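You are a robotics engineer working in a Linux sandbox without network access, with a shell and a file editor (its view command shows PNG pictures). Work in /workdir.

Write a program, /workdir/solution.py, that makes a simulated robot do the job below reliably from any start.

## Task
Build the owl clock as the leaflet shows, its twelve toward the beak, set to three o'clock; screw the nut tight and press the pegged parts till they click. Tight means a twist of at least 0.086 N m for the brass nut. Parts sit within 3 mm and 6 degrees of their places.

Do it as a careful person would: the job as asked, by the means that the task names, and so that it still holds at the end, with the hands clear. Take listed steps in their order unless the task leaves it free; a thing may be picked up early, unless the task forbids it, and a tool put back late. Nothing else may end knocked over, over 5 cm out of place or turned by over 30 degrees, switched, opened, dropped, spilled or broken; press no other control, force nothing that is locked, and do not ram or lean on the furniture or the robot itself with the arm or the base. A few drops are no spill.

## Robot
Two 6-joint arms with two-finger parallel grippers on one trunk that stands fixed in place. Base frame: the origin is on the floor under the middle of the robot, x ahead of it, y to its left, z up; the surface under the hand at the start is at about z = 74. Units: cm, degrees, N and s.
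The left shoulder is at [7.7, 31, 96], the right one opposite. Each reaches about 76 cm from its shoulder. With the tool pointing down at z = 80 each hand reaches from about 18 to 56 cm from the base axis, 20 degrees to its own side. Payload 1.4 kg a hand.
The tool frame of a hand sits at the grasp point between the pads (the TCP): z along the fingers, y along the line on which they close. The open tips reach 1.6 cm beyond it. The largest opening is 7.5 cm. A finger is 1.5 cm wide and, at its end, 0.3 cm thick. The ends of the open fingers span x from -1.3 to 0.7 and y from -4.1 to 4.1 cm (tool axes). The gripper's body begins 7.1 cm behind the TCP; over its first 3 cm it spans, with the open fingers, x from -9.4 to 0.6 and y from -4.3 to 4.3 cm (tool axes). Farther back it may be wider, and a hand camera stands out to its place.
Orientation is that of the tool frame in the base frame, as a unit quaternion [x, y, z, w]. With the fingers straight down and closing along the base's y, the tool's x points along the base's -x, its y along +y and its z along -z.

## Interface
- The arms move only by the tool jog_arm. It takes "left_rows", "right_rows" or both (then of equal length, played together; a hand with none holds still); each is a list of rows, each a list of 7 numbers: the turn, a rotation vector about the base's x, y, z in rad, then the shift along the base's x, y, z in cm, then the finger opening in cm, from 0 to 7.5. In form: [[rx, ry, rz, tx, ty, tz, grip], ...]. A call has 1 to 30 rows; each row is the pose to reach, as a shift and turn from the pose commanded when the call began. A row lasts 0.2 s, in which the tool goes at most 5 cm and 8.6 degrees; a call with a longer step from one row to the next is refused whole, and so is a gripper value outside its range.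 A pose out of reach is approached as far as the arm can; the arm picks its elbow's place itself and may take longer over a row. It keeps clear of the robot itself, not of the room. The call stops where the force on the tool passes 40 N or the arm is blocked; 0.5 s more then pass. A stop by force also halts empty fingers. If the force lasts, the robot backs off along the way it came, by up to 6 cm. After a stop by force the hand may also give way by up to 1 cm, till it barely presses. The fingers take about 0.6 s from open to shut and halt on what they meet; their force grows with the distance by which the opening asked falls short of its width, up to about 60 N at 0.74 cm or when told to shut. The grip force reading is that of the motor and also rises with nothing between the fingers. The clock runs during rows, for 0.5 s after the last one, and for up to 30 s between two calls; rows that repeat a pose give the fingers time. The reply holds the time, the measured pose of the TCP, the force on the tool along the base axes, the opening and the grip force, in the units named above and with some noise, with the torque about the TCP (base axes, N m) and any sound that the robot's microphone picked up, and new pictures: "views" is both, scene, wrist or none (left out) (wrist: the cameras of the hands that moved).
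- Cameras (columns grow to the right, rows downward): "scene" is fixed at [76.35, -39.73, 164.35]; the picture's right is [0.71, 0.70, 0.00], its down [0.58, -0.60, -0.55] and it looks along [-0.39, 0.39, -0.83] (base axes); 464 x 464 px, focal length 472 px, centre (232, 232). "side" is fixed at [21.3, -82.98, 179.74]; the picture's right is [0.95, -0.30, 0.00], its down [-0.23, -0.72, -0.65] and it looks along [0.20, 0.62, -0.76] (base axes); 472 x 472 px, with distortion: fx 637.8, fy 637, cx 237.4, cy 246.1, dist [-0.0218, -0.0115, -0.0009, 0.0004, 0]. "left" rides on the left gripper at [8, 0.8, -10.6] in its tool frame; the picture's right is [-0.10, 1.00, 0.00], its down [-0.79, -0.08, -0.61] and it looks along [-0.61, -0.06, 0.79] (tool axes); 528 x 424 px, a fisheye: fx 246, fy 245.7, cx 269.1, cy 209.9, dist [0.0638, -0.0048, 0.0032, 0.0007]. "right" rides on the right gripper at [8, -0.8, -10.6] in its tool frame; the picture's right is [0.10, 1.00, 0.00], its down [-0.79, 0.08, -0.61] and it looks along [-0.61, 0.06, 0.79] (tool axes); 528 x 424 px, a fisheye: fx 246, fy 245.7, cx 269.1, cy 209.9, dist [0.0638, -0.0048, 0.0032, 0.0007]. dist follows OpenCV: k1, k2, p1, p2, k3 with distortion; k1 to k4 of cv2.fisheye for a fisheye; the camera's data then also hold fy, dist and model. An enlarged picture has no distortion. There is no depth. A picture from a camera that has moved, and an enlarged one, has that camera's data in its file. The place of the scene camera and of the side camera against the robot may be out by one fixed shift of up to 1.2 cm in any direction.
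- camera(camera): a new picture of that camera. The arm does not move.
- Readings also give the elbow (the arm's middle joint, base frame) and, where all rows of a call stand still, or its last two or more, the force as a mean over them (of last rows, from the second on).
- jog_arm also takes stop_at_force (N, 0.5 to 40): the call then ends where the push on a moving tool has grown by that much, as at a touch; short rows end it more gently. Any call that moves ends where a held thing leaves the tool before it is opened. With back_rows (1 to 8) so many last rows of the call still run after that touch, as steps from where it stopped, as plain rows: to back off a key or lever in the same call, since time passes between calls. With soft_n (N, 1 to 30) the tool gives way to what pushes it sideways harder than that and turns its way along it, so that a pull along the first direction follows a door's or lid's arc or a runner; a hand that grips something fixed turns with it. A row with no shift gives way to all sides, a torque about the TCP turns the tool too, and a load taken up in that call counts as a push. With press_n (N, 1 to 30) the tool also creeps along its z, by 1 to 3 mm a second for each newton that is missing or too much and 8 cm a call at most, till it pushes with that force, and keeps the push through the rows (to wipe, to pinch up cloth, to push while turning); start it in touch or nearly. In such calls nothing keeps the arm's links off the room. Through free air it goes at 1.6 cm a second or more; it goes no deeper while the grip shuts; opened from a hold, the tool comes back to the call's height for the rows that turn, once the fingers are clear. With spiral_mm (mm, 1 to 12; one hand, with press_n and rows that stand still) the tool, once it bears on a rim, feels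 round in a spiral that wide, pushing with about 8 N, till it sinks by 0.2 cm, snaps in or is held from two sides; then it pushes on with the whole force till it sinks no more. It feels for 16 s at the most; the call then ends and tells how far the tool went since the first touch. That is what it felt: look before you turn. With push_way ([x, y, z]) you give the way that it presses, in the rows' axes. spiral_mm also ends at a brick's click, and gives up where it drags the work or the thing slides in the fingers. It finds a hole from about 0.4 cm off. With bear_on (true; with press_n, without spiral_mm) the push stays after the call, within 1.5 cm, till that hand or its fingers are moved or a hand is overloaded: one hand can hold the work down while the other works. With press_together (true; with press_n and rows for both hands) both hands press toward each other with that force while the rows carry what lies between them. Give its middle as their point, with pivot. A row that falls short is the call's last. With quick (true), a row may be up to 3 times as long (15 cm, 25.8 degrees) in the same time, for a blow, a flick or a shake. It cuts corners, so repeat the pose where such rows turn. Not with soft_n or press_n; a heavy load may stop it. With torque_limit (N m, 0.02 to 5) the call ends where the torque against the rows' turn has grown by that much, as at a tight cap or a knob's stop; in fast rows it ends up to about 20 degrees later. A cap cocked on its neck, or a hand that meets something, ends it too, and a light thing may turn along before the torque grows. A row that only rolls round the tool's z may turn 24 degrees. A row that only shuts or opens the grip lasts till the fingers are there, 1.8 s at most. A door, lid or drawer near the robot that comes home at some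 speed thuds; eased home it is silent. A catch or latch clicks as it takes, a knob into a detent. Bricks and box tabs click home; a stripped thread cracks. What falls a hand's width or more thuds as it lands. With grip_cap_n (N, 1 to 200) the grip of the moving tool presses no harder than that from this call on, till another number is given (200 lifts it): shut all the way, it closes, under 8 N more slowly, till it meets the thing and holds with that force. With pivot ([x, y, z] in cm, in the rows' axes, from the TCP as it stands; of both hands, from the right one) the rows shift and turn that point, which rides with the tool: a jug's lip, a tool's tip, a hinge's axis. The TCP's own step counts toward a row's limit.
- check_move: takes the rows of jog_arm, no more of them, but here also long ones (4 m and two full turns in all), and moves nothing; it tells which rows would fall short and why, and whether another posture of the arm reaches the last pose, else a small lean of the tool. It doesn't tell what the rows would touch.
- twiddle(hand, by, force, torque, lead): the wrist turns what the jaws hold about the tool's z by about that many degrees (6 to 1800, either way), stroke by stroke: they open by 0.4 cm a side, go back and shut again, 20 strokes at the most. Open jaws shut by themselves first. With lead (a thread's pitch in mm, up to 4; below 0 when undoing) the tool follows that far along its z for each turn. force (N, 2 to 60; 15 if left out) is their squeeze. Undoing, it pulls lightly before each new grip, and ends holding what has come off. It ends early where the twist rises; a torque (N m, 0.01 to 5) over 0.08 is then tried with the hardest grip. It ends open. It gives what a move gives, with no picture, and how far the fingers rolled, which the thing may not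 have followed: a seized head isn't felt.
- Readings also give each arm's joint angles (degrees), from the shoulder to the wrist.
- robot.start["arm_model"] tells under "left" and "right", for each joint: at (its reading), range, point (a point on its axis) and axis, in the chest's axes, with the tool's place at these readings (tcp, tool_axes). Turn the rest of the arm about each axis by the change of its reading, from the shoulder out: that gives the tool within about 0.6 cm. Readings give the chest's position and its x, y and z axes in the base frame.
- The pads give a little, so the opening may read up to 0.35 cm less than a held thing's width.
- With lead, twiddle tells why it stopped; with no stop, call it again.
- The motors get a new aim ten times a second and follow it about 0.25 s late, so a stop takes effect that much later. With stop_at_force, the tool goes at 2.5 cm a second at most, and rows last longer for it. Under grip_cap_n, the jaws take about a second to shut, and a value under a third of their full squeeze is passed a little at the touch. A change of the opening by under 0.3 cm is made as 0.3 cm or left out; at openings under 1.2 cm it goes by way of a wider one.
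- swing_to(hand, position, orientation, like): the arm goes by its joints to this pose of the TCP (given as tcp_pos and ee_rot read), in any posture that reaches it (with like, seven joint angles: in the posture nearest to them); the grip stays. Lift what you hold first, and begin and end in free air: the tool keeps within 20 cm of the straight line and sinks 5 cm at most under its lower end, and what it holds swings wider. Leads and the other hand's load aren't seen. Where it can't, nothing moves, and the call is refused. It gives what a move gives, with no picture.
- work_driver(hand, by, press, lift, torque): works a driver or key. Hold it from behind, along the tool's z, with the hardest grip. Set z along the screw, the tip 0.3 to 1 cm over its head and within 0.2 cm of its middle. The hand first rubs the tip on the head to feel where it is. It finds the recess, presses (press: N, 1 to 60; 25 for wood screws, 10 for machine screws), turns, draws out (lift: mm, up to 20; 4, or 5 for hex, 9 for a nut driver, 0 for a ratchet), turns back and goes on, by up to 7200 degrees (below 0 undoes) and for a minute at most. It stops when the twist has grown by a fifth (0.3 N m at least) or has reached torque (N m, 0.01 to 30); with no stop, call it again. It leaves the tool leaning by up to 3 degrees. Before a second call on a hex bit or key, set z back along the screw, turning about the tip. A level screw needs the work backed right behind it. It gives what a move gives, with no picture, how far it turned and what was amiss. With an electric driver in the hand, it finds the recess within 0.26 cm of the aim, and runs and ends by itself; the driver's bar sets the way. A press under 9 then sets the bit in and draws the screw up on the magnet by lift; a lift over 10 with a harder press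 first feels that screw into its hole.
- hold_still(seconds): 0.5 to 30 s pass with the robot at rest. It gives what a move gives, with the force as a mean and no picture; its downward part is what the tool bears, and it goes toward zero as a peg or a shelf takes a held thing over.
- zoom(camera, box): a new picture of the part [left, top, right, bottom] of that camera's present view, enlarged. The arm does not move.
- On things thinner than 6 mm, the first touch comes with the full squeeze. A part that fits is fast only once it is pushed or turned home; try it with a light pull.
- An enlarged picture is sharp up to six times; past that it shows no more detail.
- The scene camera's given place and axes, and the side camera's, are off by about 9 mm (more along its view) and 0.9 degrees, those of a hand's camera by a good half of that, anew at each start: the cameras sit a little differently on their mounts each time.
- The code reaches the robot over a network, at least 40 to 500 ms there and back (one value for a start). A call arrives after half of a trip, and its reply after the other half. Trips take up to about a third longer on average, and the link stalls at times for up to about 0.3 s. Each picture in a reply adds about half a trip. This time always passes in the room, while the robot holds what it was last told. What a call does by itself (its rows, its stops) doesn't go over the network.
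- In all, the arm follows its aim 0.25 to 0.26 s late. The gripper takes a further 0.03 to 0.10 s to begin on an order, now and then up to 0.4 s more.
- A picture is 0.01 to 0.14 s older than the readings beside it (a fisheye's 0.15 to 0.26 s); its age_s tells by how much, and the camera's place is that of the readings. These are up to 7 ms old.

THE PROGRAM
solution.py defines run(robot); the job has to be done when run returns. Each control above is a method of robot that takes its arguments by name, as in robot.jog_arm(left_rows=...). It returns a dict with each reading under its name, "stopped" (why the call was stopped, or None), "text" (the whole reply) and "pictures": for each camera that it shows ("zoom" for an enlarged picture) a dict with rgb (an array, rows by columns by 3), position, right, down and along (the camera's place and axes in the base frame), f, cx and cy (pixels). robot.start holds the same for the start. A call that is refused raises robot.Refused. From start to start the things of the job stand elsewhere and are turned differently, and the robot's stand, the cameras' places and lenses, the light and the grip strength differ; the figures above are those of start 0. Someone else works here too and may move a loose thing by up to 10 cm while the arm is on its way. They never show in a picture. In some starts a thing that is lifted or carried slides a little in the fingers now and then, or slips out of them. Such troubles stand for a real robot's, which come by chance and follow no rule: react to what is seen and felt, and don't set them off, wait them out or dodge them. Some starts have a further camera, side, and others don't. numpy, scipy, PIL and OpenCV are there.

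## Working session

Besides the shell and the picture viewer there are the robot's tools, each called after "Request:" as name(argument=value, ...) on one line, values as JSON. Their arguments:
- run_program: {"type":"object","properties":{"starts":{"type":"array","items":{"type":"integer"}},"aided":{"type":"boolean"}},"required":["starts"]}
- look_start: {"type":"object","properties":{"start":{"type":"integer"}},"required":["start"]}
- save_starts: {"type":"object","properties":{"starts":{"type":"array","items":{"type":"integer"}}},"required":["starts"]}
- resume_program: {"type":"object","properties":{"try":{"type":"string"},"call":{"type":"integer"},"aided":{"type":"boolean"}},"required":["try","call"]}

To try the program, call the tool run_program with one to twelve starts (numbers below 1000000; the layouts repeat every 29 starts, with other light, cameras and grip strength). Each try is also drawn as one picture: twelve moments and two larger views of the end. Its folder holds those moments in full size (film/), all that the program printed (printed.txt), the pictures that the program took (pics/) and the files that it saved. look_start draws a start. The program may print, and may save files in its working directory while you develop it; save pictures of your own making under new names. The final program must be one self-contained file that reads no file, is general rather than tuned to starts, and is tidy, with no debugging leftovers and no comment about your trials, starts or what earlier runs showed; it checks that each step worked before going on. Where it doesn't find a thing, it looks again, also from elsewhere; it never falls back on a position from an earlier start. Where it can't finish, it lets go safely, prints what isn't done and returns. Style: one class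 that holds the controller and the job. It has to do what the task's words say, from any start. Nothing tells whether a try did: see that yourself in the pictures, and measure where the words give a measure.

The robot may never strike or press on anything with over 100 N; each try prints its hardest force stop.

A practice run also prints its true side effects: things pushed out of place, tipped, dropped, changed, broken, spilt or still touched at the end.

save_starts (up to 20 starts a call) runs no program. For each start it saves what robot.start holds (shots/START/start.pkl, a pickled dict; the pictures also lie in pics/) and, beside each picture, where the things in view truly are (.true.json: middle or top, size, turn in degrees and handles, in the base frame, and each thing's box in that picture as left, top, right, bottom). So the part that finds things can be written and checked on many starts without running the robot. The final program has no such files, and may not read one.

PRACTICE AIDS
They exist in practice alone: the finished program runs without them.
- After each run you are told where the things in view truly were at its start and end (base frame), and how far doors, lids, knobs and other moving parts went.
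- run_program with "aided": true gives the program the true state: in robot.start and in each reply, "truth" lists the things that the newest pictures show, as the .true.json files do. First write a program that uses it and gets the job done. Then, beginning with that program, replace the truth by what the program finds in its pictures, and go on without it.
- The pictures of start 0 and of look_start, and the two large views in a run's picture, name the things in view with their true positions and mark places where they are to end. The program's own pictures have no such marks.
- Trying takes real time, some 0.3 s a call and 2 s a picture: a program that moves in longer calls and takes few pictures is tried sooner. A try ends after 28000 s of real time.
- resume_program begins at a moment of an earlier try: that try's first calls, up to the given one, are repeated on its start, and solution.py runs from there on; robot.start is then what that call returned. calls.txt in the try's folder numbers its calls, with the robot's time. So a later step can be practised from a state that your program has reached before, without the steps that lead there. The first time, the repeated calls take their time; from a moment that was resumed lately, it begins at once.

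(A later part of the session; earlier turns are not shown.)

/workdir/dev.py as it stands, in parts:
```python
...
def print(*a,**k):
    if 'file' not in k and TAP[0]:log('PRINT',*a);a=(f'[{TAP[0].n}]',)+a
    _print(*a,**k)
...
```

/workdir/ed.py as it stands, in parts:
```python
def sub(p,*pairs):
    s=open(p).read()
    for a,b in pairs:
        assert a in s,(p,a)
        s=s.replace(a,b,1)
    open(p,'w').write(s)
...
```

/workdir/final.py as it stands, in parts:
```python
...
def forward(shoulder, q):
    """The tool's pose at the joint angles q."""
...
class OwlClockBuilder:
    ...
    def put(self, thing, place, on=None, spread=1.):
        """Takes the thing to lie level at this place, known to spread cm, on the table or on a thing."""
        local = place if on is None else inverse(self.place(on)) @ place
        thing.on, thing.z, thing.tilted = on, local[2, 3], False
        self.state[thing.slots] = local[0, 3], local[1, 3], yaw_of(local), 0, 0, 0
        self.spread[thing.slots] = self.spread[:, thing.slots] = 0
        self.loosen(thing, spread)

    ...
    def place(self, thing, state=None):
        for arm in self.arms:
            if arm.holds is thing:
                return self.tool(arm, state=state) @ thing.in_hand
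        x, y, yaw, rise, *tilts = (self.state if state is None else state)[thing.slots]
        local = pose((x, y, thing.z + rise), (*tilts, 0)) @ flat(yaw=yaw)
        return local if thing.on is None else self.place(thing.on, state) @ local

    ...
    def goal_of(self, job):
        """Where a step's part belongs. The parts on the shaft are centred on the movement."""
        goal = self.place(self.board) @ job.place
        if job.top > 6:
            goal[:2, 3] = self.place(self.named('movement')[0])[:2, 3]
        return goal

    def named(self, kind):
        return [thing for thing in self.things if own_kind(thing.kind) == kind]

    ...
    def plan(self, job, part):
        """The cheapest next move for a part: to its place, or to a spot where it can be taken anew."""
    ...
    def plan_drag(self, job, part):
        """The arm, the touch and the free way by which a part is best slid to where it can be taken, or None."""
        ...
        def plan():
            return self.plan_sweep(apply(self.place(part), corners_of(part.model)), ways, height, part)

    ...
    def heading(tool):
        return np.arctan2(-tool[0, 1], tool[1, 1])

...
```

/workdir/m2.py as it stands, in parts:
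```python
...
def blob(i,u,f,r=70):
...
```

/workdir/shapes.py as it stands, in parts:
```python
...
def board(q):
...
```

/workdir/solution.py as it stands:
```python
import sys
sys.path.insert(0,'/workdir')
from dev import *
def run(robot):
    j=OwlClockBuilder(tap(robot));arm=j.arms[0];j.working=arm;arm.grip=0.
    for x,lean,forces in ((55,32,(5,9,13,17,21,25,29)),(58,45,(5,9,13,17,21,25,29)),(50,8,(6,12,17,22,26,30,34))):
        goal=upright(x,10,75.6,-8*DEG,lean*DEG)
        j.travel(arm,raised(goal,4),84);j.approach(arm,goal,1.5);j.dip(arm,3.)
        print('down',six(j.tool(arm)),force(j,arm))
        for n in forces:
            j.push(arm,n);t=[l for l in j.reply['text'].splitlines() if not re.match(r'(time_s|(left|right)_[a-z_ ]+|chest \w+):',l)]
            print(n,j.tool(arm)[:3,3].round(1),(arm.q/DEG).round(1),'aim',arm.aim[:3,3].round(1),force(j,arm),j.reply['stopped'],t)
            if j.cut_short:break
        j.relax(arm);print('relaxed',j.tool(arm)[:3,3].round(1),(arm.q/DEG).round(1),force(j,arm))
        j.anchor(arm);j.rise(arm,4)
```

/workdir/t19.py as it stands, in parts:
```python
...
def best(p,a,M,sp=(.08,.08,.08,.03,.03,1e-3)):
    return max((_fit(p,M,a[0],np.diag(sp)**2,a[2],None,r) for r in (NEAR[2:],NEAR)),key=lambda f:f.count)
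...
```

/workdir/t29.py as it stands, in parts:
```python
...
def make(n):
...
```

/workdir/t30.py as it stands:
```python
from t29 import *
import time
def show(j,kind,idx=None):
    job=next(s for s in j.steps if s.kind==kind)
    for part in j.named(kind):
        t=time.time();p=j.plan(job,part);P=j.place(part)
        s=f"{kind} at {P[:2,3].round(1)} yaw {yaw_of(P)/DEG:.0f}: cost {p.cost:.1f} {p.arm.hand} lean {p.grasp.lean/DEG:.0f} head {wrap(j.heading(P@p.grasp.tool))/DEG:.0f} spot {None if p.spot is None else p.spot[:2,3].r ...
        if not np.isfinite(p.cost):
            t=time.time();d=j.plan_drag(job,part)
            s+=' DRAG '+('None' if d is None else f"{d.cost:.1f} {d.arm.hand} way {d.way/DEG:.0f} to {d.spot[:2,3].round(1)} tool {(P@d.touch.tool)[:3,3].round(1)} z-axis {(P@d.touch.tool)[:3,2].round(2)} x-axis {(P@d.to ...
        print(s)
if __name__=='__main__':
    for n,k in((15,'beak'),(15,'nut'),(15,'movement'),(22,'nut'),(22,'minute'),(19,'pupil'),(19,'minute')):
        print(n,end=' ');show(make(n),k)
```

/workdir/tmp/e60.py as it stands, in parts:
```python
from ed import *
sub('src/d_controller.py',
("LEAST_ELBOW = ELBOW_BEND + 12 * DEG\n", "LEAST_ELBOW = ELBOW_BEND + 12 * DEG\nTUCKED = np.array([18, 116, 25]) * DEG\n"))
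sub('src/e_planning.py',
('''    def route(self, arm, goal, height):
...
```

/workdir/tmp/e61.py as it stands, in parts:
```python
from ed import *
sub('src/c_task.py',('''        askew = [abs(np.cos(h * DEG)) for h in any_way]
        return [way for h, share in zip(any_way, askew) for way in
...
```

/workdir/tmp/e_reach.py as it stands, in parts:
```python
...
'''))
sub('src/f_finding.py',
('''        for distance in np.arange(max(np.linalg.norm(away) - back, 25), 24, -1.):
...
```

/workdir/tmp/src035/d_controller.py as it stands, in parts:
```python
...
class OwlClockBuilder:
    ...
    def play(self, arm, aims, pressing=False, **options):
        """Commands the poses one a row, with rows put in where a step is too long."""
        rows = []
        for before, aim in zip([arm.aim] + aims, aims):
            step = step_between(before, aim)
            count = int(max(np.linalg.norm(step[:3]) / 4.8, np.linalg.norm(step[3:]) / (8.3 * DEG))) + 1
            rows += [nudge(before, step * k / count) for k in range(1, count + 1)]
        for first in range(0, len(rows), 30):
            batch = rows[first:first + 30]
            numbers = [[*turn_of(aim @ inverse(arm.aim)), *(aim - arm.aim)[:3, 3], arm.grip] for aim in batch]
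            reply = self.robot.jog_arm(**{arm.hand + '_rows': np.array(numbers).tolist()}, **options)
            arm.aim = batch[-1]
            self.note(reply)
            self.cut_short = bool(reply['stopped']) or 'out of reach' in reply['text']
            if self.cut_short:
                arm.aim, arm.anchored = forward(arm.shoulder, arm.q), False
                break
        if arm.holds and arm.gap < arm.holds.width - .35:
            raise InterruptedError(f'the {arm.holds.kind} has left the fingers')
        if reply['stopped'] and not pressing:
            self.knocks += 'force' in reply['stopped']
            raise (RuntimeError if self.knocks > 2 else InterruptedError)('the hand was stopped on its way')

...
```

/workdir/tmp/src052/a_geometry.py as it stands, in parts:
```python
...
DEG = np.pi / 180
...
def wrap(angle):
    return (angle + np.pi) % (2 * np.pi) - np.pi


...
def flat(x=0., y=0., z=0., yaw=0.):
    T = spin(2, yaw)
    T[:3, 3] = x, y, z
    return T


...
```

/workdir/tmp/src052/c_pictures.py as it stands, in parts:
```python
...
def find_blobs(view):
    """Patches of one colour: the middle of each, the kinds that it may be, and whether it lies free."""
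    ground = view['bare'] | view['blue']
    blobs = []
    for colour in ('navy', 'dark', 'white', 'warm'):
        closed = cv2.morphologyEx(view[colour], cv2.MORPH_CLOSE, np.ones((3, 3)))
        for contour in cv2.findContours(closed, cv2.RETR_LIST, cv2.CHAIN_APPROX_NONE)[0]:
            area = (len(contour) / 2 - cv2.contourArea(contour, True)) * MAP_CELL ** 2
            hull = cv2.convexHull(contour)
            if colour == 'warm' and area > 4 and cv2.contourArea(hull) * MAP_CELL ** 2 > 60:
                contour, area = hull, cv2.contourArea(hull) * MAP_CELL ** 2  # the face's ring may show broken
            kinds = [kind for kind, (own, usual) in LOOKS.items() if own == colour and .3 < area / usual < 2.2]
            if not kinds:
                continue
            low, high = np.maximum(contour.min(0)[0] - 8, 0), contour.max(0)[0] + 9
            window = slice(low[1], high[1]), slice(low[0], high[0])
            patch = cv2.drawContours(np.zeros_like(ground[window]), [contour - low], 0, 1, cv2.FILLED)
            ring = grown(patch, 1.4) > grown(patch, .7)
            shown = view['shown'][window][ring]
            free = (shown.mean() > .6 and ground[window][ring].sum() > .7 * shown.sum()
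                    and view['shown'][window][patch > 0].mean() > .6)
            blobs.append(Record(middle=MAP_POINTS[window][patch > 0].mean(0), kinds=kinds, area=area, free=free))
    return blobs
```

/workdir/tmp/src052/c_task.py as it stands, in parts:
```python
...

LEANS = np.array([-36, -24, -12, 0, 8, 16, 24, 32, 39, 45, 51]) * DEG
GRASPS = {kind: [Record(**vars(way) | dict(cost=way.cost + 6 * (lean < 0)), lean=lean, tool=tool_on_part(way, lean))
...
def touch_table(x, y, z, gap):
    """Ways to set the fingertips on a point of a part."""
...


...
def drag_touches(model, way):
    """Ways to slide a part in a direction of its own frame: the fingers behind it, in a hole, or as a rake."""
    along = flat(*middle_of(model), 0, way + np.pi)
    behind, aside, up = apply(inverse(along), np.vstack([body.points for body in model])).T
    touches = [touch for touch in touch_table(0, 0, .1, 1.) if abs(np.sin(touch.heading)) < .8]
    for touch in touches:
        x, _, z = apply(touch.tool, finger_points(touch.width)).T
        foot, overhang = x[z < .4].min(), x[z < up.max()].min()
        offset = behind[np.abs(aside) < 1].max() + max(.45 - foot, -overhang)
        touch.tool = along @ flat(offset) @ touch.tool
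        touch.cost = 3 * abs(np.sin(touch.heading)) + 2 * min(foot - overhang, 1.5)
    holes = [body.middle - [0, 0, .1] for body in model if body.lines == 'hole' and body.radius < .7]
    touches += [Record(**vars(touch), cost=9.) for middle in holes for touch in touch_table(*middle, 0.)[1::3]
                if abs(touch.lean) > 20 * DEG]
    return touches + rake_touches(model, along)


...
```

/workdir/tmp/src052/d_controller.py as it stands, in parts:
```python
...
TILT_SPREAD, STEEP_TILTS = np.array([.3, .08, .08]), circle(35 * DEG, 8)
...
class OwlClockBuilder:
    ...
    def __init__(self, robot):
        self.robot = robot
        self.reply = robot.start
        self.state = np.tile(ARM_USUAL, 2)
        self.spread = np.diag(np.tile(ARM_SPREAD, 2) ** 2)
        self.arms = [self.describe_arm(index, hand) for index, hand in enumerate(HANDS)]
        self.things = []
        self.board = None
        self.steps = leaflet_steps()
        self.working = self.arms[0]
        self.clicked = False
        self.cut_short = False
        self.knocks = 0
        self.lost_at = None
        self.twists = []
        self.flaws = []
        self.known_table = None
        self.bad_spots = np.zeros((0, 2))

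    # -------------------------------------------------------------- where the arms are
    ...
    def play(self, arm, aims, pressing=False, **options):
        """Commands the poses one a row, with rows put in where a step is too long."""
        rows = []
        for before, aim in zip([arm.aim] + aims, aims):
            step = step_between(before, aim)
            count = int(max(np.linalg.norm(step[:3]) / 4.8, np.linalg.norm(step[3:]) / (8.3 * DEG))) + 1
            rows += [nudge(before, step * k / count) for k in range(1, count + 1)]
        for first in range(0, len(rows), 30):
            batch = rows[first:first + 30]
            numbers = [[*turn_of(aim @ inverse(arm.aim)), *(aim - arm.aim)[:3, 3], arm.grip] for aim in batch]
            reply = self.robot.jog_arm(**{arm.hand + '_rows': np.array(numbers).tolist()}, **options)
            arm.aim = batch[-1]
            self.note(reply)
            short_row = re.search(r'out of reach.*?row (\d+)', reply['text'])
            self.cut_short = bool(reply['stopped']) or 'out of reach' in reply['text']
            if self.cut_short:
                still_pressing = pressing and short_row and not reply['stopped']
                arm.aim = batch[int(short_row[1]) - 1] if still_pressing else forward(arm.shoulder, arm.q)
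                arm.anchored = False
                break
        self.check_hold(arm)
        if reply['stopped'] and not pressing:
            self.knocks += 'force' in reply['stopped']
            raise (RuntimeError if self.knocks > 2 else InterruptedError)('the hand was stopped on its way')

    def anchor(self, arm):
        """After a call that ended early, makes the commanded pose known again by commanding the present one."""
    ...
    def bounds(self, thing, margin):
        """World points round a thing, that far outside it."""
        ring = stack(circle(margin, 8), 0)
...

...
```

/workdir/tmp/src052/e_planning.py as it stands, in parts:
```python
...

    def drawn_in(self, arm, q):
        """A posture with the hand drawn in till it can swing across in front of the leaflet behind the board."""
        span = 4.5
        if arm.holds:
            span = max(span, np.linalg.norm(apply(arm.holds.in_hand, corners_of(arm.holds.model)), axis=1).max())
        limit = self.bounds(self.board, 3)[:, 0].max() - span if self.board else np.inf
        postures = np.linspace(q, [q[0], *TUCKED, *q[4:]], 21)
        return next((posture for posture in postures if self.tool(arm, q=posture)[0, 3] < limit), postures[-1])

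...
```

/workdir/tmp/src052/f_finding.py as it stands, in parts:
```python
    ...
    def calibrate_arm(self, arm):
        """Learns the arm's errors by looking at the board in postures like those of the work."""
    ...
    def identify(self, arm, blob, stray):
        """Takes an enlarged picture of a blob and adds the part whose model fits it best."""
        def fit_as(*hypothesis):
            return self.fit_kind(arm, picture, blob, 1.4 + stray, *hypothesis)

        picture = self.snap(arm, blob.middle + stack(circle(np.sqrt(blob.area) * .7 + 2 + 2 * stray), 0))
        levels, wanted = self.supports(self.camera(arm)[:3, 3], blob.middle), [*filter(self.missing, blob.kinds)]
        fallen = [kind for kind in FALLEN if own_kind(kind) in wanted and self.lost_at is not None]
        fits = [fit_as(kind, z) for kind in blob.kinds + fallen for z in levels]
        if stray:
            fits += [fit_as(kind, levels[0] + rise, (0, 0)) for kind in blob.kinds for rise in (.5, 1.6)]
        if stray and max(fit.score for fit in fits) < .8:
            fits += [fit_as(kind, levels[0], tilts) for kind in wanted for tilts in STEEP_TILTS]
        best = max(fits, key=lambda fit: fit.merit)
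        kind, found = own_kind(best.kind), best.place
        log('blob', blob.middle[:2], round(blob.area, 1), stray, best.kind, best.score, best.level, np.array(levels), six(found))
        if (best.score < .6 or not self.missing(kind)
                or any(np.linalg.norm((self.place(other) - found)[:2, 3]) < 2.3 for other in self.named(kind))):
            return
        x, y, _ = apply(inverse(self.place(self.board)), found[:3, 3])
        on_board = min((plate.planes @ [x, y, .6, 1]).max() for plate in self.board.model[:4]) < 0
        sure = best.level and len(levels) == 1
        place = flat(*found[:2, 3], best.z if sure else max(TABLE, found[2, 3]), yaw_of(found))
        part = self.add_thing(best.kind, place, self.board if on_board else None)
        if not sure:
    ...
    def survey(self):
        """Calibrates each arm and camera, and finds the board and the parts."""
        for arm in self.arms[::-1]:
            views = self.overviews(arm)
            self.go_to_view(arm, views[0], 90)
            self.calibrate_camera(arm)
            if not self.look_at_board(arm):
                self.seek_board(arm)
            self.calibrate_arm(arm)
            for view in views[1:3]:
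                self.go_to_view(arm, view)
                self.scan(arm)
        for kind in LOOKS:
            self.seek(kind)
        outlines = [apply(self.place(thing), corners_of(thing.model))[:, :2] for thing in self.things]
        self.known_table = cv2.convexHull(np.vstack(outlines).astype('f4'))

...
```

```bash
cd /workdir && grep -rh "out of reach" runs/*/log.txt runs/*/notes.txt 2>/dev/null | sed 's/[0-9.-]\+/N/g' | cut -c1-260 | sort | uniq -c | sort -rn | head -20
```

```text
    181 [N]     jog_arm None | right hand out of reach, approached as far as the arm can: row N (row N: the arm would meet the other arm; short by N cm and N degrees)
    160 [N]     jog_arm None | left hand out of reach, approached as far as the arm can: row N (row N: the arm would meet the robot's body; short by N cm and N degrees)
      2 [N] PRINT GAVE UP wing the wing is out of reach [([N, N, N], N, N), ([N, N, N], N, N)]
      2 [N]     jog_arm None | right hand out of reach, approached as far as the arm can: row N (row N: joint N at its end (N is at the shoulder); short by N cm and N degrees)
      1 [N] PRINT Giving up: the wing is out of reachN Not done: wing, foot, foot, beak, eye, eye, pupil, pupil, movement, face, nut, hour, minute, capN
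      1 [N] PRINT GAVE UP pupil the pupil is out of reach [([N, N, N], N, N), ([N, N, N], N, N)]
      1 [N] PRINT GAVE UP eye the eye is out of reach [([N, N, N], N, N), ([N, N, N], N, N)]
      1 [N] PRINT GAVE UP beak the beak is out of reach [([N, N, N], N, N)]
      1 [N]     jog_arm None | right hand out of reach, approached as far as the arm can: row N (row N: the arm can't take that pose from this posture; short by N cm and N degrees)
      1 [N]     jog_arm None | left hand out of reach, approached as far as the arm can: row N (row N: the arm can't take that pose from this posture; short by N cm and N degrees)
      1 [N]     jog_arm None | left hand out of reach, approached as far as the arm can: row N (row N: joint N, N at its end (N is at the shoulder); short by N cm and N degrees)
      1 [N]     jog_arm None | left hand out of reach, approached as far as the arm can: row N (row N: joint N at its end (N is at the shoulder); short by N cm and N degrees)
```

```bash
cd /workdir && cat > tmp/e_fence.py <<'EOF'
from ed import *
sub('src/c_pictures.py', ("ground[window][ring].sum() > .7 * shown.sum()", "ground[window][ring].sum() > .45 * shown.sum()"))
sub('src/c_task.py', ("np.array([-36, -24, -12, 0,", "np.array([-36, -30, -24, -12, 0,"),
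    ("touch_table(*middle, 0.)[1::3]", "touch_table(*middle, 0.)[::2]"))
sub('src/d_controller.py',
    ("        self.known_table = None\n", "        self.known_table = None\n        self.leaflet_edge = np.inf\n"),
    ("""            short_row = re.search(r'out of reach.*?row (\\d+)', reply['text'])
""", ""),
    ("""                still_pressing = pressing and short_row and not reply['stopped']
                arm.aim = batch[int(short_row[1]) - 1] if still_pressing else forward(arm.shoulder, arm.q)
                arm.anchored = False
                break
""", """                arm.aim, arm.anchored = forward(arm.shoulder, arm.q), False
                if pressing and not reply['stopped']:
                    self.anchor(arm)
                break
"""))
sub('src/e_planning.py',
    ("""    def drawn_in(self, arm, q):
        \"\"\"A posture with the hand drawn in till it can swing across in front of the leaflet behind the board.\"\"\"
""", """    def behind_board(self):
        \"\"\"How far ahead the leaflet may begin: it lies behind the board, and stays there if that is moved.\"\"\"
        return min(self.leaflet_edge, self.bounds(self.board, 3)[:, 0].max() if self.board else np.inf)

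    def drawn_in(self, arm, q):
        \"\"\"A posture with the hand drawn in till it can swing across in front of the leaflet.\"\"\"
"""),
    ("limit = self.bounds(self.board, 3)[:, 0].max() - span if self.board else np.inf", "limit = self.behind_board() - span"))
sub('src/f_finding.py',
    ("""        \"\"\"Takes an enlarged picture of a blob and adds the part whose model fits it best.\"\"\"
""", """        \"\"\"Takes an enlarged picture of a blob and adds the part whose model fits it best.

        Where the blob may be one of the leaflet's drawings, only a close fit of a level part counts.
        \"\"\"
"""),
    ("""        if stray:
            fits += [fit_as(kind, levels[0] + rise, (0, 0)) for kind in blob.kinds for rise in (.5, 1.6)]
        if stray and max(fit.score for fit in fits) < .8:
            fits += [fit_as(kind, levels[0], tilts) for kind in wanted for tilts in STEEP_TILTS]
""", """        doubtful = blob.middle[0] > self.leaflet_edge
        if stray and not doubtful:
            fits += [fit_as(kind, levels[0] + rise, (0, 0)) for kind in blob.kinds for rise in (.5, 1.6)]
            if max(fit.score for fit in fits) < .8:
                fits += [fit_as(kind, levels[0], tilts) for kind in wanted for tilts in STEEP_TILTS]
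"""),
    ("if (best.score < .6 or not", "if (best.score < (.68 if doubtful else .6) or not"),
    ("""            self.calibrate_arm(arm)
""", """            self.calibrate_arm(arm)
            self.leaflet_edge = self.behind_board()
"""))
EOF
PYTHONPATH=. python tmp/e_fence.py && grep -n "re\.\|import" src/*.py | grep -v "\.py.*[a-z]re\." | head; python build.py; cat t29.py t43.py
```

```text
src/a_geometry.py:7:import contextlib
src/a_geometry.py:8:import itertools
src/a_geometry.py:9:import re
src/a_geometry.py:10:from types import SimpleNamespace as Record
src/a_geometry.py:12:import cv2
src/a_geometry.py:13:import numpy as np
src/a_geometry.py:14:from scipy.spatial import ConvexHull
src/a_geometry.py:15:from scipy.spatial.transform import Rotation
unused globals ['re']
lines 2400 long []
import json,glob,pickle,sys
from dev import *
def layout(n):
    D=[]
    for f in sorted(glob.glob(f'shots/{n}/pics/*.true.json')):
        t=json.load(open(f));t=t if isinstance(t,list) else t.get('things',t)
        for o in t:
            if not any(d['name']==o['name'] and np.allclose(d['centre'],o['centre'],atol=.2) for d in D):D.append(o)
    return D
class R:
    def __init__(s,n):s.start=pickle.load(open(f'shots/{n}/start.pkl','rb'))
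def make(n):
    j=OwlClockBuilder(R(n))
    D=[o for o in layout(n) if o['name'] in NAMES]
    for o in sorted(D,key=lambda o:o['name']!='owl board'):
        P=truepose(o);P[2,3]=TABLE
        t=j.add_thing(NAMES[o['name']],P)
        if t.kind=='board':j.board=t
    j.known_table=cv2.convexHull(np.vstack([apply(j.place(t),corners_of(t.model))[:,:2] for t in j.things]).astype('f4'))
    return j
if __name__=='__main__':
  for n in [*range(23),44,48,77,106,135,164,51,80,109]:
    j=make(n);sh=[a.shoulder for a in j.arms]
    d=sorted((min(np.linalg.norm(j.place(t)[:2,3]-s[:2]) for s in sh),t.kind,j.place(t)[:2,3].round(1).tolist()) for t in j.things)
    near=sorted((j.place(t)[0,3]-sh[0][0],t.kind,round(j.place(t)[1,3])) for t in j.things)
    print(n,len(j.things),np.round(sh[0],1),'far',[(round(a,1),b) for a,b,c in d[-3:]],'near',[(round(a,1),b,c) for a,b,c in near[:2]])
  print([ (o['name'],o['centre'],o.get('size'),o.get('yaw')) for o in layout(19) if o['name'] not in NAMES])
"offline: what blocks the grasps of parts near the stand"
from t30 import *
def parts_of_room(j,arm,T):
    q,spare=j.solve(arm,T);lim=np.minimum(q-arm.limits[0],arm.limits[1]-q)
    balls=(T[:3,3]+BALL_MIDDLES@T[:3,:3].T-arm.shoulder)[...,::2]
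    return round(float(spare),1),int(lim.argmin())+1,round(lim.min()/DEG),(np.linalg.norm(np.maximum(balls-STAND_EDGE,0),axis=-1)-BALL_RADII).round(1)
for n,kind in((28,'foot'),(23,'nut')):
    j=make(n);part=min(j.named(kind),key=lambda p:j.place(p)[0,3]);P=j.place(part);H=j.relief(part,.3)
    for arm in j.arms:
        for way in grasp_table(kind):
            for lean in (-48,-42,-36,-33,-30,-27,-24,-18,24,39,51):
                T=P@tool_on_part(way,lean*DEG);r=parts_of_room(j,arm,T);r2=parts_of_room(j,arm,raised(T,3))
                if r[3].min()>-.3 and r[0]>0 and r[2]>-3:print(n,arm.hand,'head',round(wrap(j.heading(T))/DEG),'lean',lean,r,r2[:3],'clear %.1f'%j.clearance(H,T,j.hand_points(arm,way.width,way.width+1.1)))
```

```bash
cd /workdir && sed -i '/^import re$/d' src/a_geometry.py && python build.py && cat > t44.py <<'EOF'
"offline: parts near the stand, perturbed"
from t30 import *
for n,kind in((28,'foot'),(23,'nut')):
    j=make(n);part=min(j.named(kind),key=lambda p:j.place(p)[0,3]);P=j.place(part)
    job=next(s for s in j.steps if s.kind==kind)
    for s in j.steps:
        if s is job:break
        q=min([p for p in j.named(s.kind) if not p.done and p is not part],key=lambda p:-j.place(p)[0,3])
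        j.put(q,j.goal_of(s),j.board);q.done=True;s.part=q
    for dx,dy,dyaw in((0,0,0),(-.7,0,0),(-1.4,0,0),(.7,0,0),(0,1,4),(0,-1,-4),(-.7,1,-4),(-2.1,0,0)):
        j.put(part,flat(dx,dy)@P@flat(yaw=dyaw*DEG));job.drags=[]
        p=j.plan(job,part)
        s=f"{n} {kind} {dx,dy,dyaw}: cost {p.cost:.1f} {p.arm.hand} lean {p.grasp.lean/DEG:.0f} head {wrap(j.heading(j.place(part)@p.grasp.tool))/DEG:.0f} spot {None if p.spot is None else p.spot[:2,3].round(0)}"
        if not np.isfinite(p.cost):
            t=time.time();d=j.plan_drag(job,part)
            s+=' DRAG '+('None' if d is None else f"{d.cost:.1f} {d.arm.hand} way {d.way/DEG:.0f} to {d.spot[:2,3].round(1)} c {d.touch.cost:.1f} z-axis {(P@d.touch.tool)[:3,2].round(2)}")+f' {time.time()-t:.0f}s'
        print(s,flush=True)
EOF
timeout 500 python t44.py; grep -n "STAND_EDGE\|BALL_" src/*.py | head
```

```text
unused globals []
lines 2399 long []
28 foot (0, 0, 0): cost 8.8 right lean -30 head -12 spot [ 28. -16.]
28 foot (-0.7, 0, 0): cost inf left lean -36 head 168 spot None DRAG 12.0 right way 300 to [ 26.7 -21. ] c 9.0 z-axis [-0.57  0.12 -0.81] 3s
28 foot (-1.4, 0, 0): cost 10.9 right lean -36 head -12 spot [ 28. -16.]
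28 foot (0.7, 0, 0): cost 7.7 right lean -30 head -12 spot [ 28. -16.]
28 foot (0, 1, 4): cost 8.9 right lean -30 head -8 spot [ 28. -16.]
28 foot (0, -1, -4): cost 8.7 right lean -30 head -16 spot [ 28. -16.]
28 foot (-0.7, 1, -4): cost inf left lean -36 head 164 spot None DRAG 12.7 right way 300 to [ 25.7 -18.2] c 9.0 z-axis [-0.57  0.12 -0.81] 3s
28 foot (-2.1, 0, 0): cost inf left lean -36 head 168 spot None DRAG 14.4 right way 320 to [ 27.5 -16.6] c 9.0 z-axis [-0.57  0.12 -0.81] 2s
23 nut (0, 0, 0): cost 8.8 right lean -30 head -38 spot [28. -2.]
23 nut (-0.7, 0, 0): cost 10.5 right lean -36 head -23 spot [28. -2.]
23 nut (-1.4, 0, 0): cost 9.9 right lean -36 head 7 spot [28. -2.]
23 nut (0.7, 0, 0): cost 7.7 right lean -30 head -38 spot [28. -2.]
23 nut (0, 1, 4): cost 8.9 right lean -30 head -34 spot [28. -2.]
23 nut (0, -1, -4): cost 9.0 left lean -30 head -27 spot [28. -2.]
23 nut (-0.7, 1, -4): cost 10.2 left lean -30 head 33 spot [28. -2.]
23 nut (-2.1, 0, 0): cost inf left lean -36 head -98 spot None DRAG 13.6 right way 320 to [26.  -1.4] c 9.0 z-axis [-0.58  0.08 -0.81] 3s
src/a_geometry.py:102:BALL_MIDDLES, BALL_RADII = np.array([[8, 0, -10.6], [-3.5, 0, -4.8]]), np.array([4, 8.5])
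src/a_geometry.py:103:STAND_EDGE = np.array([9, -10.5])
src/d_controller.py:118:        balls = (T[..., None, :3, 3] + BALL_MIDDLES @ np.swapaxes(T[..., :3, :3], -1, -2) - arm.shoulder)[..., ::2]
src/d_controller.py:119:        to_stand = (np.linalg.norm(np.maximum(balls - STAND_EDGE, 0), axis=-1) - BALL_RADII).min(-1)
```

```bash
cd /workdir && python t41.py 052_start28 114_right; python t43.py | head -40
```

```text
114_right [([24.0, -31.0], 5.5, ['pupil', 'hour'], True), ([26.0, 25.0], 14.4, ['movement'], False), ([18.0, 6.0], 22.6, ['movement'], True), ([17.0, -57.0], 68.7, ['movement'], False), ([21.0, -9.0], 11.6, ['foot', 'beak', 'nut', 'minute'], True), ([18.0, -41.0], 116.5, ['face'], False), ([16.0, 6.0], 78.2, ['face'], False)]
28 left head -12 lean -33 (1.2, 4, 2, array([1.8, 2.6])) (1.2, 4, -2) clear 0.0
28 left head -12 lean -30 (1.9, 4, 7, array([1.3, 2.5])) (1.9, 4, 3) clear 0.2
28 left head -12 lean -27 (2.6, 4, 11, array([0.8, 2.5])) (2.6, 4, 8) clear 0.2
28 left head -12 lean -24 (3.4, 4, 16, array([0.2, 2.4])) (3.3, 4, 12) clear 0.2
28 right head -12 lean -48 (13.4, 4, 27, array([4.7, 3. ])) (13.9, 4, 23) clear -2.8
28 right head -12 lean -42 (15.1, 4, 33, array([3.5, 2.9])) (15.4, 4, 29) clear -1.6
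28 right head -12 lean -36 (16.8, 4, 39, array([2.3, 2.6])) (16.9, 4, 34) clear -0.5
28 right head -12 lean -33 (17.6, 4, 41, array([1.8, 2.6])) (17.6, 4, 36) clear 0.0
28 right head -12 lean -30 (18.3, 4, 44, array([1.3, 2.5])) (18.3, 4, 39) clear 0.2
28 right head -12 lean -27 (19.0, 4, 46, array([0.8, 2.5])) (18.9, 4, 41) clear 0.2
28 right head -12 lean -24 (19.7, 4, 49, array([0.2, 2.4])) (19.6, 4, 43) clear 0.2
23 left head -53 lean -42 (5.0, 4, 3, array([3. , 0.5])) (5.3, 4, 0) clear 0.2
23 left head -53 lean -36 (6.9, 4, 11, array([2.3, 0.4])) (7.1, 4, 7) clear 0.2
23 left head -53 lean -33 (7.8, 4, 15, array([2. , 0.4])) (7.9, 4, 11) clear 0.2
23 left head -53 lean -30 (8.7, 4, 19, array([1.6, 0.3])) (8.8, 4, 15) clear 0.2
23 left head -53 lean -27 (9.7, 4, 23, array([1.3, 0.3])) (9.7, 4, 18) clear 0.2
23 left head -53 lean -24 (10.7, 4, 27, array([0.9, 0.2])) (10.6, 4, 22) clear 0.2
23 left head -53 lean -18 (12.9, 4, 34, array([0.1, 0. ])) (12.6, 4, 30) clear 0.2
23 left head -38 lean -42 (5.8, 4, 5, array([3.2, 1.6])) (6.0, 4, 2) clear -0.7
23 left head -38 lean -36 (7.6, 4, 13, array([2.2, 1.4])) (7.8, 4, 10) clear 0.0
23 left head -38 lean -33 (8.5, 4, 17, array([1.9, 1.4])) (8.6, 4, 13) clear 0.2
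23 left head -38 lean -30 (9.4, 4, 21, array([1.4, 1.4])) (9.4, 4, 17) clear 0.2
23 left head -38 lean -27 (10.4, 4, 25, array([1. , 1.3])) (10.3, 4, 20) clear 0.2
23 left head -38 lean -24 (11.4, 4, 28, array([0.5, 1.2])) (11.3, 4, 24) clear 0.2
23 left head -23 lean -48 (5.4, 4, 3, array([4.5, 2.6])) (5.8, 4, 0) clear -2.0
23 left head -23 lean -42 (7.2, 4, 11, array([3.3, 2.4])) (7.5, 4, 7) clear -0.7
23 left head -23 lean -36 (9.1, 4, 18, array([2.2, 2.2])) (9.2, 4, 14) clear 0.2
23 left head -23 lean -33 (9.9, 4, 22, array([1.8, 2.2])) (9.9, 4, 18) clear 0.2
23 left head -23 lean -30 (10.7, 4, 25, array([1.3, 2.1])) (10.8, 4, 21) clear 0.2
23 left head -23 lean -27 (11.7, 4, 29, array([0.8, 2. ])) (11.6, 4, 24) clear 0.2
23 left head -23 lean -24 (12.6, 4, 32, array([0.3, 1.9])) (12.5, 4, 27) clear 0.2
23 left head -8 lean -48 (7.7, 4, 11, array([4.6, 3. ])) (8.1, 4, 8) clear -2.5
23 left head -8 lean -42 (9.4, 4, 18, array([3.4, 2.8])) (9.7, 4, 15) clear -1.0
23 left head -8 lean -36 (11.2, 4, 25, array([2.2, 2.6])) (11.3, 4, 21) clear 0.0
23 left head -8 lean -33 (11.9, 4, 28, array([1.7, 2.6])) (12.0, 4, 24) clear 0.2
23 left head -8 lean -30 (12.8, 4, 31, array([1.2, 2.5])) (12.8, 4, 27) clear 0.2
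23 left head -8 lean -27 (13.6, 4, 34, array([0.7, 2.4])) (13.5, 4, 30) clear 0.2
23 left head -8 lean -24 (14.5, 4, 37, array([0.1, 2.3])) (14.3, 4, 33) clear 0.2
23 left head 7 lean -48 (10.7, 4, 22, array([4.7, 3. ])) (11.1, 4, 18) clear -2.0
23 left head 7 lean -42 (12.4, 4, 28, array([3.4, 2.8])) (12.6, 4, 24) clear -0.7Exception ignored on flushing sys.stdout:
BrokenPipeError: [Errno 32] Broken pipe
```

```bash
cd /workdir && cp final.py solution.py && cp final.py tmp/final055.py && rm -rf tmp/src055 && cp -r src tmp/src055 && python -c "
import solution" && echo ok
```

```text
ok
```

Request:
run_program(starts=[202,197,190,196])

```text
start 202: the program ran to its end; ended at 656 s after 295 calls; force stops 0; side effects: none; picture: runs/055_start202/film.png
truly, at the start (base frame, cm): owl board middle [41.9, -4.0, 75.4], turned -83.0 degrees; clock face middle [48.9, 25.5, 74.7], turned -1.0 degrees; eye disc middle [40.6, -46.6, 74.4], turned -20.0 degrees; eye disc middle [36.5, -37.3, 74.4], turned -96.0 degrees; clock movement middle [27.0, 26.3, 76.6], turned -88.0 degrees; brass nut middle [56.7, 35.7, 74.4], turned 5.0 degrees; hour hand middle [32.2, 39.5, 74.4], turned -14.0 degrees; minute hand middle [66.2, 17.2, 74.4], turned -148.0 degrees; centre cap middle [54.1, 16.4, 74.5], turned -8.0 degrees; owl wing middle [46.4, -29.1, 74.4], turned 63.0 degrees; owl pupil middle [48.0, -52.2, 74.7], turned -28.0 degrees; owl foot middle [20.5, -8.5, 74.5], turned 168.0 degrees; owl wing middle [57.2, -35.8, 74.4], turned -21.0 degrees; owl pupil middle [22.4, -30.5, 74.7], turned -137.0 degrees; owl foot middle [28.2, -42.7, 74.5], turned -20.0 degrees; owl beak middle [34.4, -28.7, 74.6], turned -87.0 degrees
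truly, at the end (base frame, cm): owl board middle [41.9, -4.0, 75.4], turned -83.0 degrees; clock face middle [48.9, 25.5, 74.7], turned -1.0 degrees; eye disc middle [40.6, -46.6, 74.4], turned -20.0 degrees; eye disc middle [36.5, -37.3, 74.4], turned -96.0 degrees; clock movement middle [27.0, 26.3, 76.6], turned -88.0 degrees; brass nut middle [56.7, 35.7, 74.4], turned 5.0 degrees; hour hand middle [32.2, 39.5, 74.4], turned -14.0 degrees; minute hand middle [66.2, 17.2, 74.4], turned -148.0 degrees; centre cap middle [54.1, 16.4, 74.5], turned -8.0 degrees; owl wing middle [36.8, 4.3, 75.7], turned -84.0 degrees; owl pupil middle [48.0, -52.2, 74.7], turned -28.0 degrees; owl foot middle [19.5, -9.1, 74.5], turned 159.0 degrees; owl wing middle [38.8, -13.2, 75.7], turned -83.0 degrees; owl pupil middle [22.4, -30.5, 74.7], turned -137.0 degrees; owl foot middle [29.9, -8.8, 75.7], turned -83.0 degrees; owl beak middle [34.4, -28.7, 74.6], turned -87.0 degrees
Setback: the foot is hard to get at.
Setback: the foot is hard to get at.
Setback: the foot is hard to get at.
Setback: the foot is hard to get at.
Setback: the foot is hard to get at.
Setback: the foot is hard to get at.
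Setback: the foot is hard to get at.
Setback: the foot is hard to get at.
Setback: the foot is hard to get at.
Setback: the foot is hard to get at.
Setback: the foot is hard to get at.
Setback: the foot is hard to get at.
Setback: the foot is hard to get at.
Setback: the foot is hard to get at.
Setback: the foot is hard to get at.
Setback: the foot is hard to get at.
Setback: the foot is hard to get at.
Setback: the foot is hard to get at.
Setback: the foot is hard to get at.
Setback: the foot is hard to get at.
Setback: the foot is hard to get at.
Setback: the foot is hard to get at.
Setback: the foot is hard to get at.
Setback: the foot is hard to get at.
Giving up: the foot cannot be put in its place. Not done: foot, beak, eye, eye, pupil, pupil, movement, face, nut, hour, minute, cap.

start 197: the program ran to its end; ended at 1665 s after 875 calls; force stops 2, the hardest at 78 N; side effects: none; picture: runs/055_start197/film.png
truly, at the start (base frame, cm): owl board middle [42.0, 10.3, 75.4], turned 86.0 degrees; clock face middle [39.7, 31.8, 74.7], turned 83.0 degrees; eye disc middle [26.7, -31.1, 74.4], turned -32.0 degrees; eye disc middle [46.4, -42.3, 74.4], turned 41.0 degrees; clock movement middle [24.6, 38.8, 76.6], turned -3.0 degrees; brass nut middle [20.4, 5.0, 74.4], turned -98.0 degrees; hour hand middle [45.8, 53.0, 74.4], turned 45.0 degrees; minute hand middle [60.6, 32.0, 74.4], turned 180.0 degrees; centre cap middle [54.3, 39.5, 74.5], turned -173.0 degrees; owl wing middle [51.3, -11.6, 74.4], turned 89.0 degrees; owl pupil middle [36.4, -13.5, 74.7], turned -140.0 degrees; owl foot middle [21.5, -19.4, 74.5], turned 89.0 degrees; owl wing middle [34.9, -44.6, 74.4], turned 79.0 degrees; owl pupil middle [46.6, -21.6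, 74.7], turned 51.0 degrees; owl foot middle [49.0, -33.3, 74.5], turned 40.0 degrees; owl beak middle [55.4, -20.0, 74.6], turned -166.0 degrees
truly, at the end (base frame, cm): owl board middle [41.8, 10.3, 75.4], turned 86.0 degrees; clock face middle [45.8, 10.0, 77.5], turned 86.0 degrees; eye disc middle [34.1, 7.2, 75.7], turned -42.0 degrees; eye disc middle [34.6, 14.4, 75.7], turned 109.0 degrees; clock movement middle [45.1, 10.0, 77.8], turned 86.0 degrees; brass nut middle [45.8, 10.0, 77.6], turned 21.0 degrees; hour hand middle [45.9, 11.3, 78.5], turned 86.0 degrees; minute hand middle [43.7, 10.1, 79.4], turned 86.0 degrees; centre cap middle [45.8, 10.0, 80.4], turned 77.0 degrees; owl wing middle [46.5, 18.8, 75.7], turned 86.0 degrees; owl pupil middle [34.6, 14.4, 76.8], turned -112.0 degrees; owl foot middle [54.0, 6.0, 75.7], turned 86.0 degrees; owl wing middle [45.2, 1.2, 75.7], turned 86.0 degrees; owl pupil middle [34.1, 7.3, 76.8], turned 137.0 degrees; owl foot middle [54.5, 12.8, 75.7], turned 86.0 degrees; owl beak middle [38.0, 10.6, 75.8], turned 86.0 degrees
Setback: the eye has left the fingers.
Setback: the hand was stopped on its way.
Setback: the hand was stopped on its way.
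Setback: the movement has not gone onto its peg.
The owl clock is built.

start 190: the program ran to its end; ended at 1581 s after 693 calls; force stops 0; side effects: none; picture: runs/055_start190/film.png
truly, at the start (base frame, cm): owl board middle [42.8, -1.0, 75.4], turned -94.0 degrees; clock face middle [56.6, 22.7, 74.7], turned -97.0 degrees; eye disc middle [48.7, -25.6, 74.4], turned 173.0 degrees; eye disc middle [30.1, -41.5, 74.4], turned -44.0 degrees; clock movement middle [37.0, 28.6, 76.6], turned 12.0 degrees; brass nut middle [30.4, 34.4, 74.4], turned -108.0 degrees; hour hand middle [55.6, 46.7, 74.4], turned 94.0 degrees; minute hand middle [37.2, 35.9, 74.4], turned -85.0 degrees; centre cap middle [45.3, 19.3, 74.5], turned 117.0 degrees; owl wing middle [60.8, -23.2, 74.4], turned -9.0 degrees; owl pupil middle [29.6, -28.9, 74.7], turned 143.0 degrees; owl foot middle [46.1, -33.3, 74.5], turned 37.0 degrees; owl wing middle [73.1, -21.9, 74.4], turned 84.0 degrees; owl pupil middle [36.0, -24.2, 74.7], turned -46.0 degrees; owl foot middle [51.2, -18.8, 74.5], turned 35.0 degrees; owl beak middle [29.7, -17.7, 74.6], turned -92.0 degrees
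truly, at the end (base frame, cm): owl board middle [42.8, -1.0, 75.4], turned -94.0 degrees; clock face middle [38.9, -0.7, 77.5], turned -94.0 degrees; eye disc middle [50.7, 2.1, 75.7], turned -146.0 degrees; eye disc middle [50.1, -5.1, 75.7], turned -170.0 degrees; clock movement middle [39.6, -0.8, 77.8], turned -94.0 degrees; brass nut middle [38.9, -0.7, 77.6], turned -92.0 degrees; hour hand middle [38.8, -2.1, 78.5], turned -94.0 degrees; minute hand middle [41.0, -0.9, 79.4], turned -94.0 degrees; centre cap middle [38.9, -0.7, 80.4], turned 36.0 degrees; owl wing middle [38.2, -9.5, 75.7], turned -94.0 degrees; owl pupil middle [50.1, -5.1, 76.8], turned -147.0 degrees; owl foot middle [30.7, 3.3, 75.7], turned -94.0 degrees; owl wing middle [39.4, 8.1, 75.7], turned -94.0 degrees; owl pupil middle [50.6, 2.0, 76.8], turned -5.0 degrees; owl foot middle [30.2, -3.5, 75.7], turned -94.0 degrees; owl beak middle [46.6, -1.3, 75.8], turned -94.0 degrees
Setback: the fingers have missed the movement.
Setback: the movement is not where it was.
Setback: the face lies a little elsewhere.
The owl clock is built.

start 196: the program ran to its end; ended at 1428 s after 761 calls; force stops 0; side effects: none; picture: runs/055_start196/film.png
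truly, at the start (base frame, cm): owl board middle [38.7, 9.8, 75.4], turned -91.0 degrees; clock face middle [45.7, 34.9, 74.7], turned 149.0 degrees; eye disc middle [49.2, -10.1, 74.4], turned 165.0 degrees; eye disc middle [27.4, -8.9, 74.4], turned 88.0 degrees; clock movement middle [27.5, 58.5, 76.6], turned 94.0 degrees; brass nut middle [21.7, 31.9, 74.4], turned -171.0 degrees; hour hand middle [31.7, 27.5, 74.4], turned -24.0 degrees; minute hand middle [25.2, 38.3, 74.4], turned 54.0 degrees; centre cap middle [51.2, 53.5, 74.5], turned 47.0 degrees; owl wing middle [37.3, -17.6, 74.4], turned -171.0 degrees; owl pupil middle [46.2, -17.6, 74.7], turned -144.0 degrees; owl foot middle [47.0, -27.8, 74.5], turned 72.0 degrees; owl wing middle [41.2, -38.3, 74.4], turned 86.0 degrees; owl pupil middle [27.7, -27.2, 74.7], turned -54.0 degrees; owl foot middle [32.3, -35.6, 74.5], turned 162.0 degrees; owl beak middle [37.7, -8.6, 74.6], turned -89.0 degrees
truly, at the end (base frame, cm): owl board middle [38.8, 9.7, 75.4], turned -91.0 degrees; clock face middle [34.9, 9.8, 77.5], turned -92.0 degrees; eye disc middle [46.4, 13.2, 75.7], turned 16.0 degrees; eye disc middle [46.3, 6.0, 75.7], turned 89.0 degrees; clock movement middle [35.6, 9.8, 77.8], turned -91.0 degrees; brass nut middle [34.9, 9.8, 77.6], turned -176.0 degrees; hour hand middle [34.8, 8.4, 78.5], turned -91.0 degrees; minute hand middle [37.0, 9.7, 79.4], turned -91.0 degrees; centre cap middle [34.9, 9.8, 80.4], turned -178.0 degrees; owl wing middle [34.6, 1.0, 75.7], turned -91.0 degrees; owl pupil middle [46.4, 13.2, 76.8], turned 95.0 degrees; owl foot middle [26.4, 6.5, 75.7], turned -91.0 degrees; owl wing middle [34.9, 18.6, 75.7], turned -91.0 degrees; owl pupil middle [46.3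, 6.0, 76.8], turned -68.0 degrees; owl foot middle [26.5, 13.3, 75.7], turned -91.0 degrees; owl beak middle [42.6, 9.6, 75.8], turned -91.0 degrees
Setback: the foot is not where it was.
Setback: the fingers have missed the foot.
Setback: the foot is not where it was.
The owl clock is built.
```

```bash
cd /workdir && cat runs/055_start202/calls.txt | sed -n 95,200p | tr '\n' ';'; echo; ls runs/055_start202/pics | grep png | tr '\n' ' '; cat pc.py
```

```text
95 170.0 s camera;96 170.9 s zoom;97 179.6 s jog_arm;98 179.7 s zoom;99 182.9 s jog_arm;100 182.9 s zoom;101 186.2 s jog_arm;102 189.4 s jog_arm;103 191.4 s jog_arm;104 193.4 s jog_arm;105 195.0 s jog_arm;106 195.1 s zoom;107 196.8 s jog_arm;108 196.9 s zoom;109 202.9 s jog_arm;110 203.0 s camera;111 203.3 s zoom;112 207.1 s jog_arm;113 207.2 s camera;114 207.4 s zoom;115 211.1 s jog_arm;116 214.3 s jog_arm;117 217.5 s jog_arm;118 219.6 s jog_arm;119 220.9 s jog_arm;120 222.4 s jog_arm;121 224.0 s jog_arm;122 225.6 s jog_arm;123 227.2 s jog_arm;124 228.6 s jog_arm;125 229.6 s jog_arm;126 231.3 s jog_arm;127 231.4 s camera;128 231.7 s zoom;129 237.3 s jog_arm;130 237.4 s zoom;131 240.5 s jog_arm;132 240.6 s zoom;133 242.7 s jog_arm;134 244.3 s jog_arm;135 244.4 s zoom;136 246.1 s jog_arm;137 246.2 s zoom;138 250.7 s jog_arm;139 250.8 s zoom;140 253.8 s jog_arm;141 255.8 s jog_arm;142 256.8 s jog_arm;143 258.6 s jog_arm;144 258.7 s zoom;145 265.6 s jog_arm;146 268.9 s jog_arm;147 269.0 s zoom;148 272.1 s jog_arm;149 272.2 s zoom;150 275.5 s jog_arm;151 277.5 s jog_arm;152 279.5 s jog_arm;153 281.3 s jog_arm;154 281.4 s zoom;155 283.1 s jog_arm;156 283.2 s zoom;157 289.1 s jog_arm;158 289.1 s camera;159 289.4 s zoom;160 293.1 s jog_arm;161 293.1 s camera;162 293.4 s zoom;163 297.2 s jog_arm;164 299.2 s jog_arm;165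 299.9 s jog_arm;166 301.5 s jog_arm;167 303.1 s jog_arm;168 304.7 s jog_arm;169 306.2 s jog_arm;170 307.2 s jog_arm;171 309.0 s jog_arm;172 309.1 s camera;173 309.3 s zoom;174 322.3 s jog_arm;175 322.4 s zoom;176 325.8 s jog_arm;177 325.9 s zoom;178 328.0 s jog_arm;179 330.0 s jog_arm;180 330.0 s zoom;181 331.9 s jog_arm;182 331.9 s zoom;183 337.5 s jog_arm;184 337.6 s camera;185 337.8 s zoom;186 341.2 s jog_arm;187 341.3 s camera;188 341.6 s zoom;189 343.8 s jog_arm;190 345.1 s jog_arm;191 346.7 s jog_arm;192 348.3 s jog_arm;193 349.8 s jog_arm;194 351.4 s jog_arm;195 352.9 s jog_arm;196 353.9 s jog_arm;197 355.7 s jog_arm;198 355.7 s camera;199 356.0 s zoom;200 362.8 s jog_arm;
000_left.png 000_right.png 000_scene.png 000_side.png 007_right.png 009_zoom.png 011_zoom.png 013_right.png 016_right.png 018_right.png 021_right.png 023_right.png 026_right.png 030_right.png 033_right.png 035_right.png 036_zoom.png 037_zoom.png 039_zoom.png 040_zoom.png 041_zoom.png 042_zoom.png 043_zoom.png 044_zoom.png 045_zoom.png 048_right.png 049_zoom.png 050_zoom.png 056_left.png 059_zoom.png 061_zoom.png 063_left.png 066_left.png 068_left.png 071_left.png 073_left.png 076_left.png 080_left.png 083_left.png 085_left.png 086_zoom.png 087_zoom.png 088_zoom.png 090_zoom.png 091_zoom.png 093_left.png 094_zoom.png 097_left.png 098_zoom.png 100_left.png 101_zoom.png 104_left.png 106_left.png 107_zoom.png 110_left.png 114_right.png 116_zoom.png 119_zoom.png 121_zoom.png 128_zoom.png 130_zoom.png 133_right.png 134_zoom.png 136_right.png 137_zoom.png 152_right.png 153_zoom.png 155_zoom.png 158_zoom.png 161_zoom.png 163_zoom.png 165_zoom.png 171_zoom.png 175_zoom.png 177_zoom.png 182_zoom.png 185_zoom.png 187_right.png 188_zoom.png 190_right.png 191_zoom.png 202_right.png 203_zoom.png 206_zoom.png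 208_zoom.png 211_zoom.png 213_zoom.png 215_right.png 216_zoom.png 219_right.png 220_zoom.png 230_right.png 231_zoom.png 234_zoom.png 236_zoom.png 243_zoom.png 246_right.png 247_zoom.png 249_right.png 250_zoom.png 253_right.png 254_zoom.png 256_right.png 257_zoom.png 259_right.png 260_zoom.png 263_right.png 264_zoom.png 266_right.png 267_zoom.png 270_right.png 271_zoom.png 273_right.png 274_zoom.png 276_right.png 277_zoom.png 280_right.png 281_zoom.png 283_right.png 284_zoom.png 286_right.png 287_zoom.png 290_right.png 291_zoom.png 293_right.png 294_zoom.png 296_right.png 297_zoom.png 300_right.png 301_zoom.png 303_right.png 304_zoom.png 306_right.png 307_zoom.png 309_right.png 310_zoom.png 313_right.png 314_zoom.png 316_right.png 317_zoom.png 319_right.png 320_zoom.png 323_right.png 324_zoom.png 326_right.png 327_zoom.png 329_right.png 330_zoom.png 333_right.png 334_zoom.png 336_right.png 337_zoom.png "pc.py run : list pictures with camera places"
import sys,glob,json,numpy as np
d,a,b=sys.argv[1],int(sys.argv[2]),int(sys.argv[3])
for f in sorted(glob.glob(f'runs/{d}/pics/*.json'),key=lambda f:int(f.split('/')[-1].split('_')[0])):
    n=f.split('/')[-1][:-5]
    if a<=int(n.split('_')[0])<=b:
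        j=json.load(open(f));print(n,np.round(j['position'],1).tolist(),round(j['along'][2],2),end=' | ')
```

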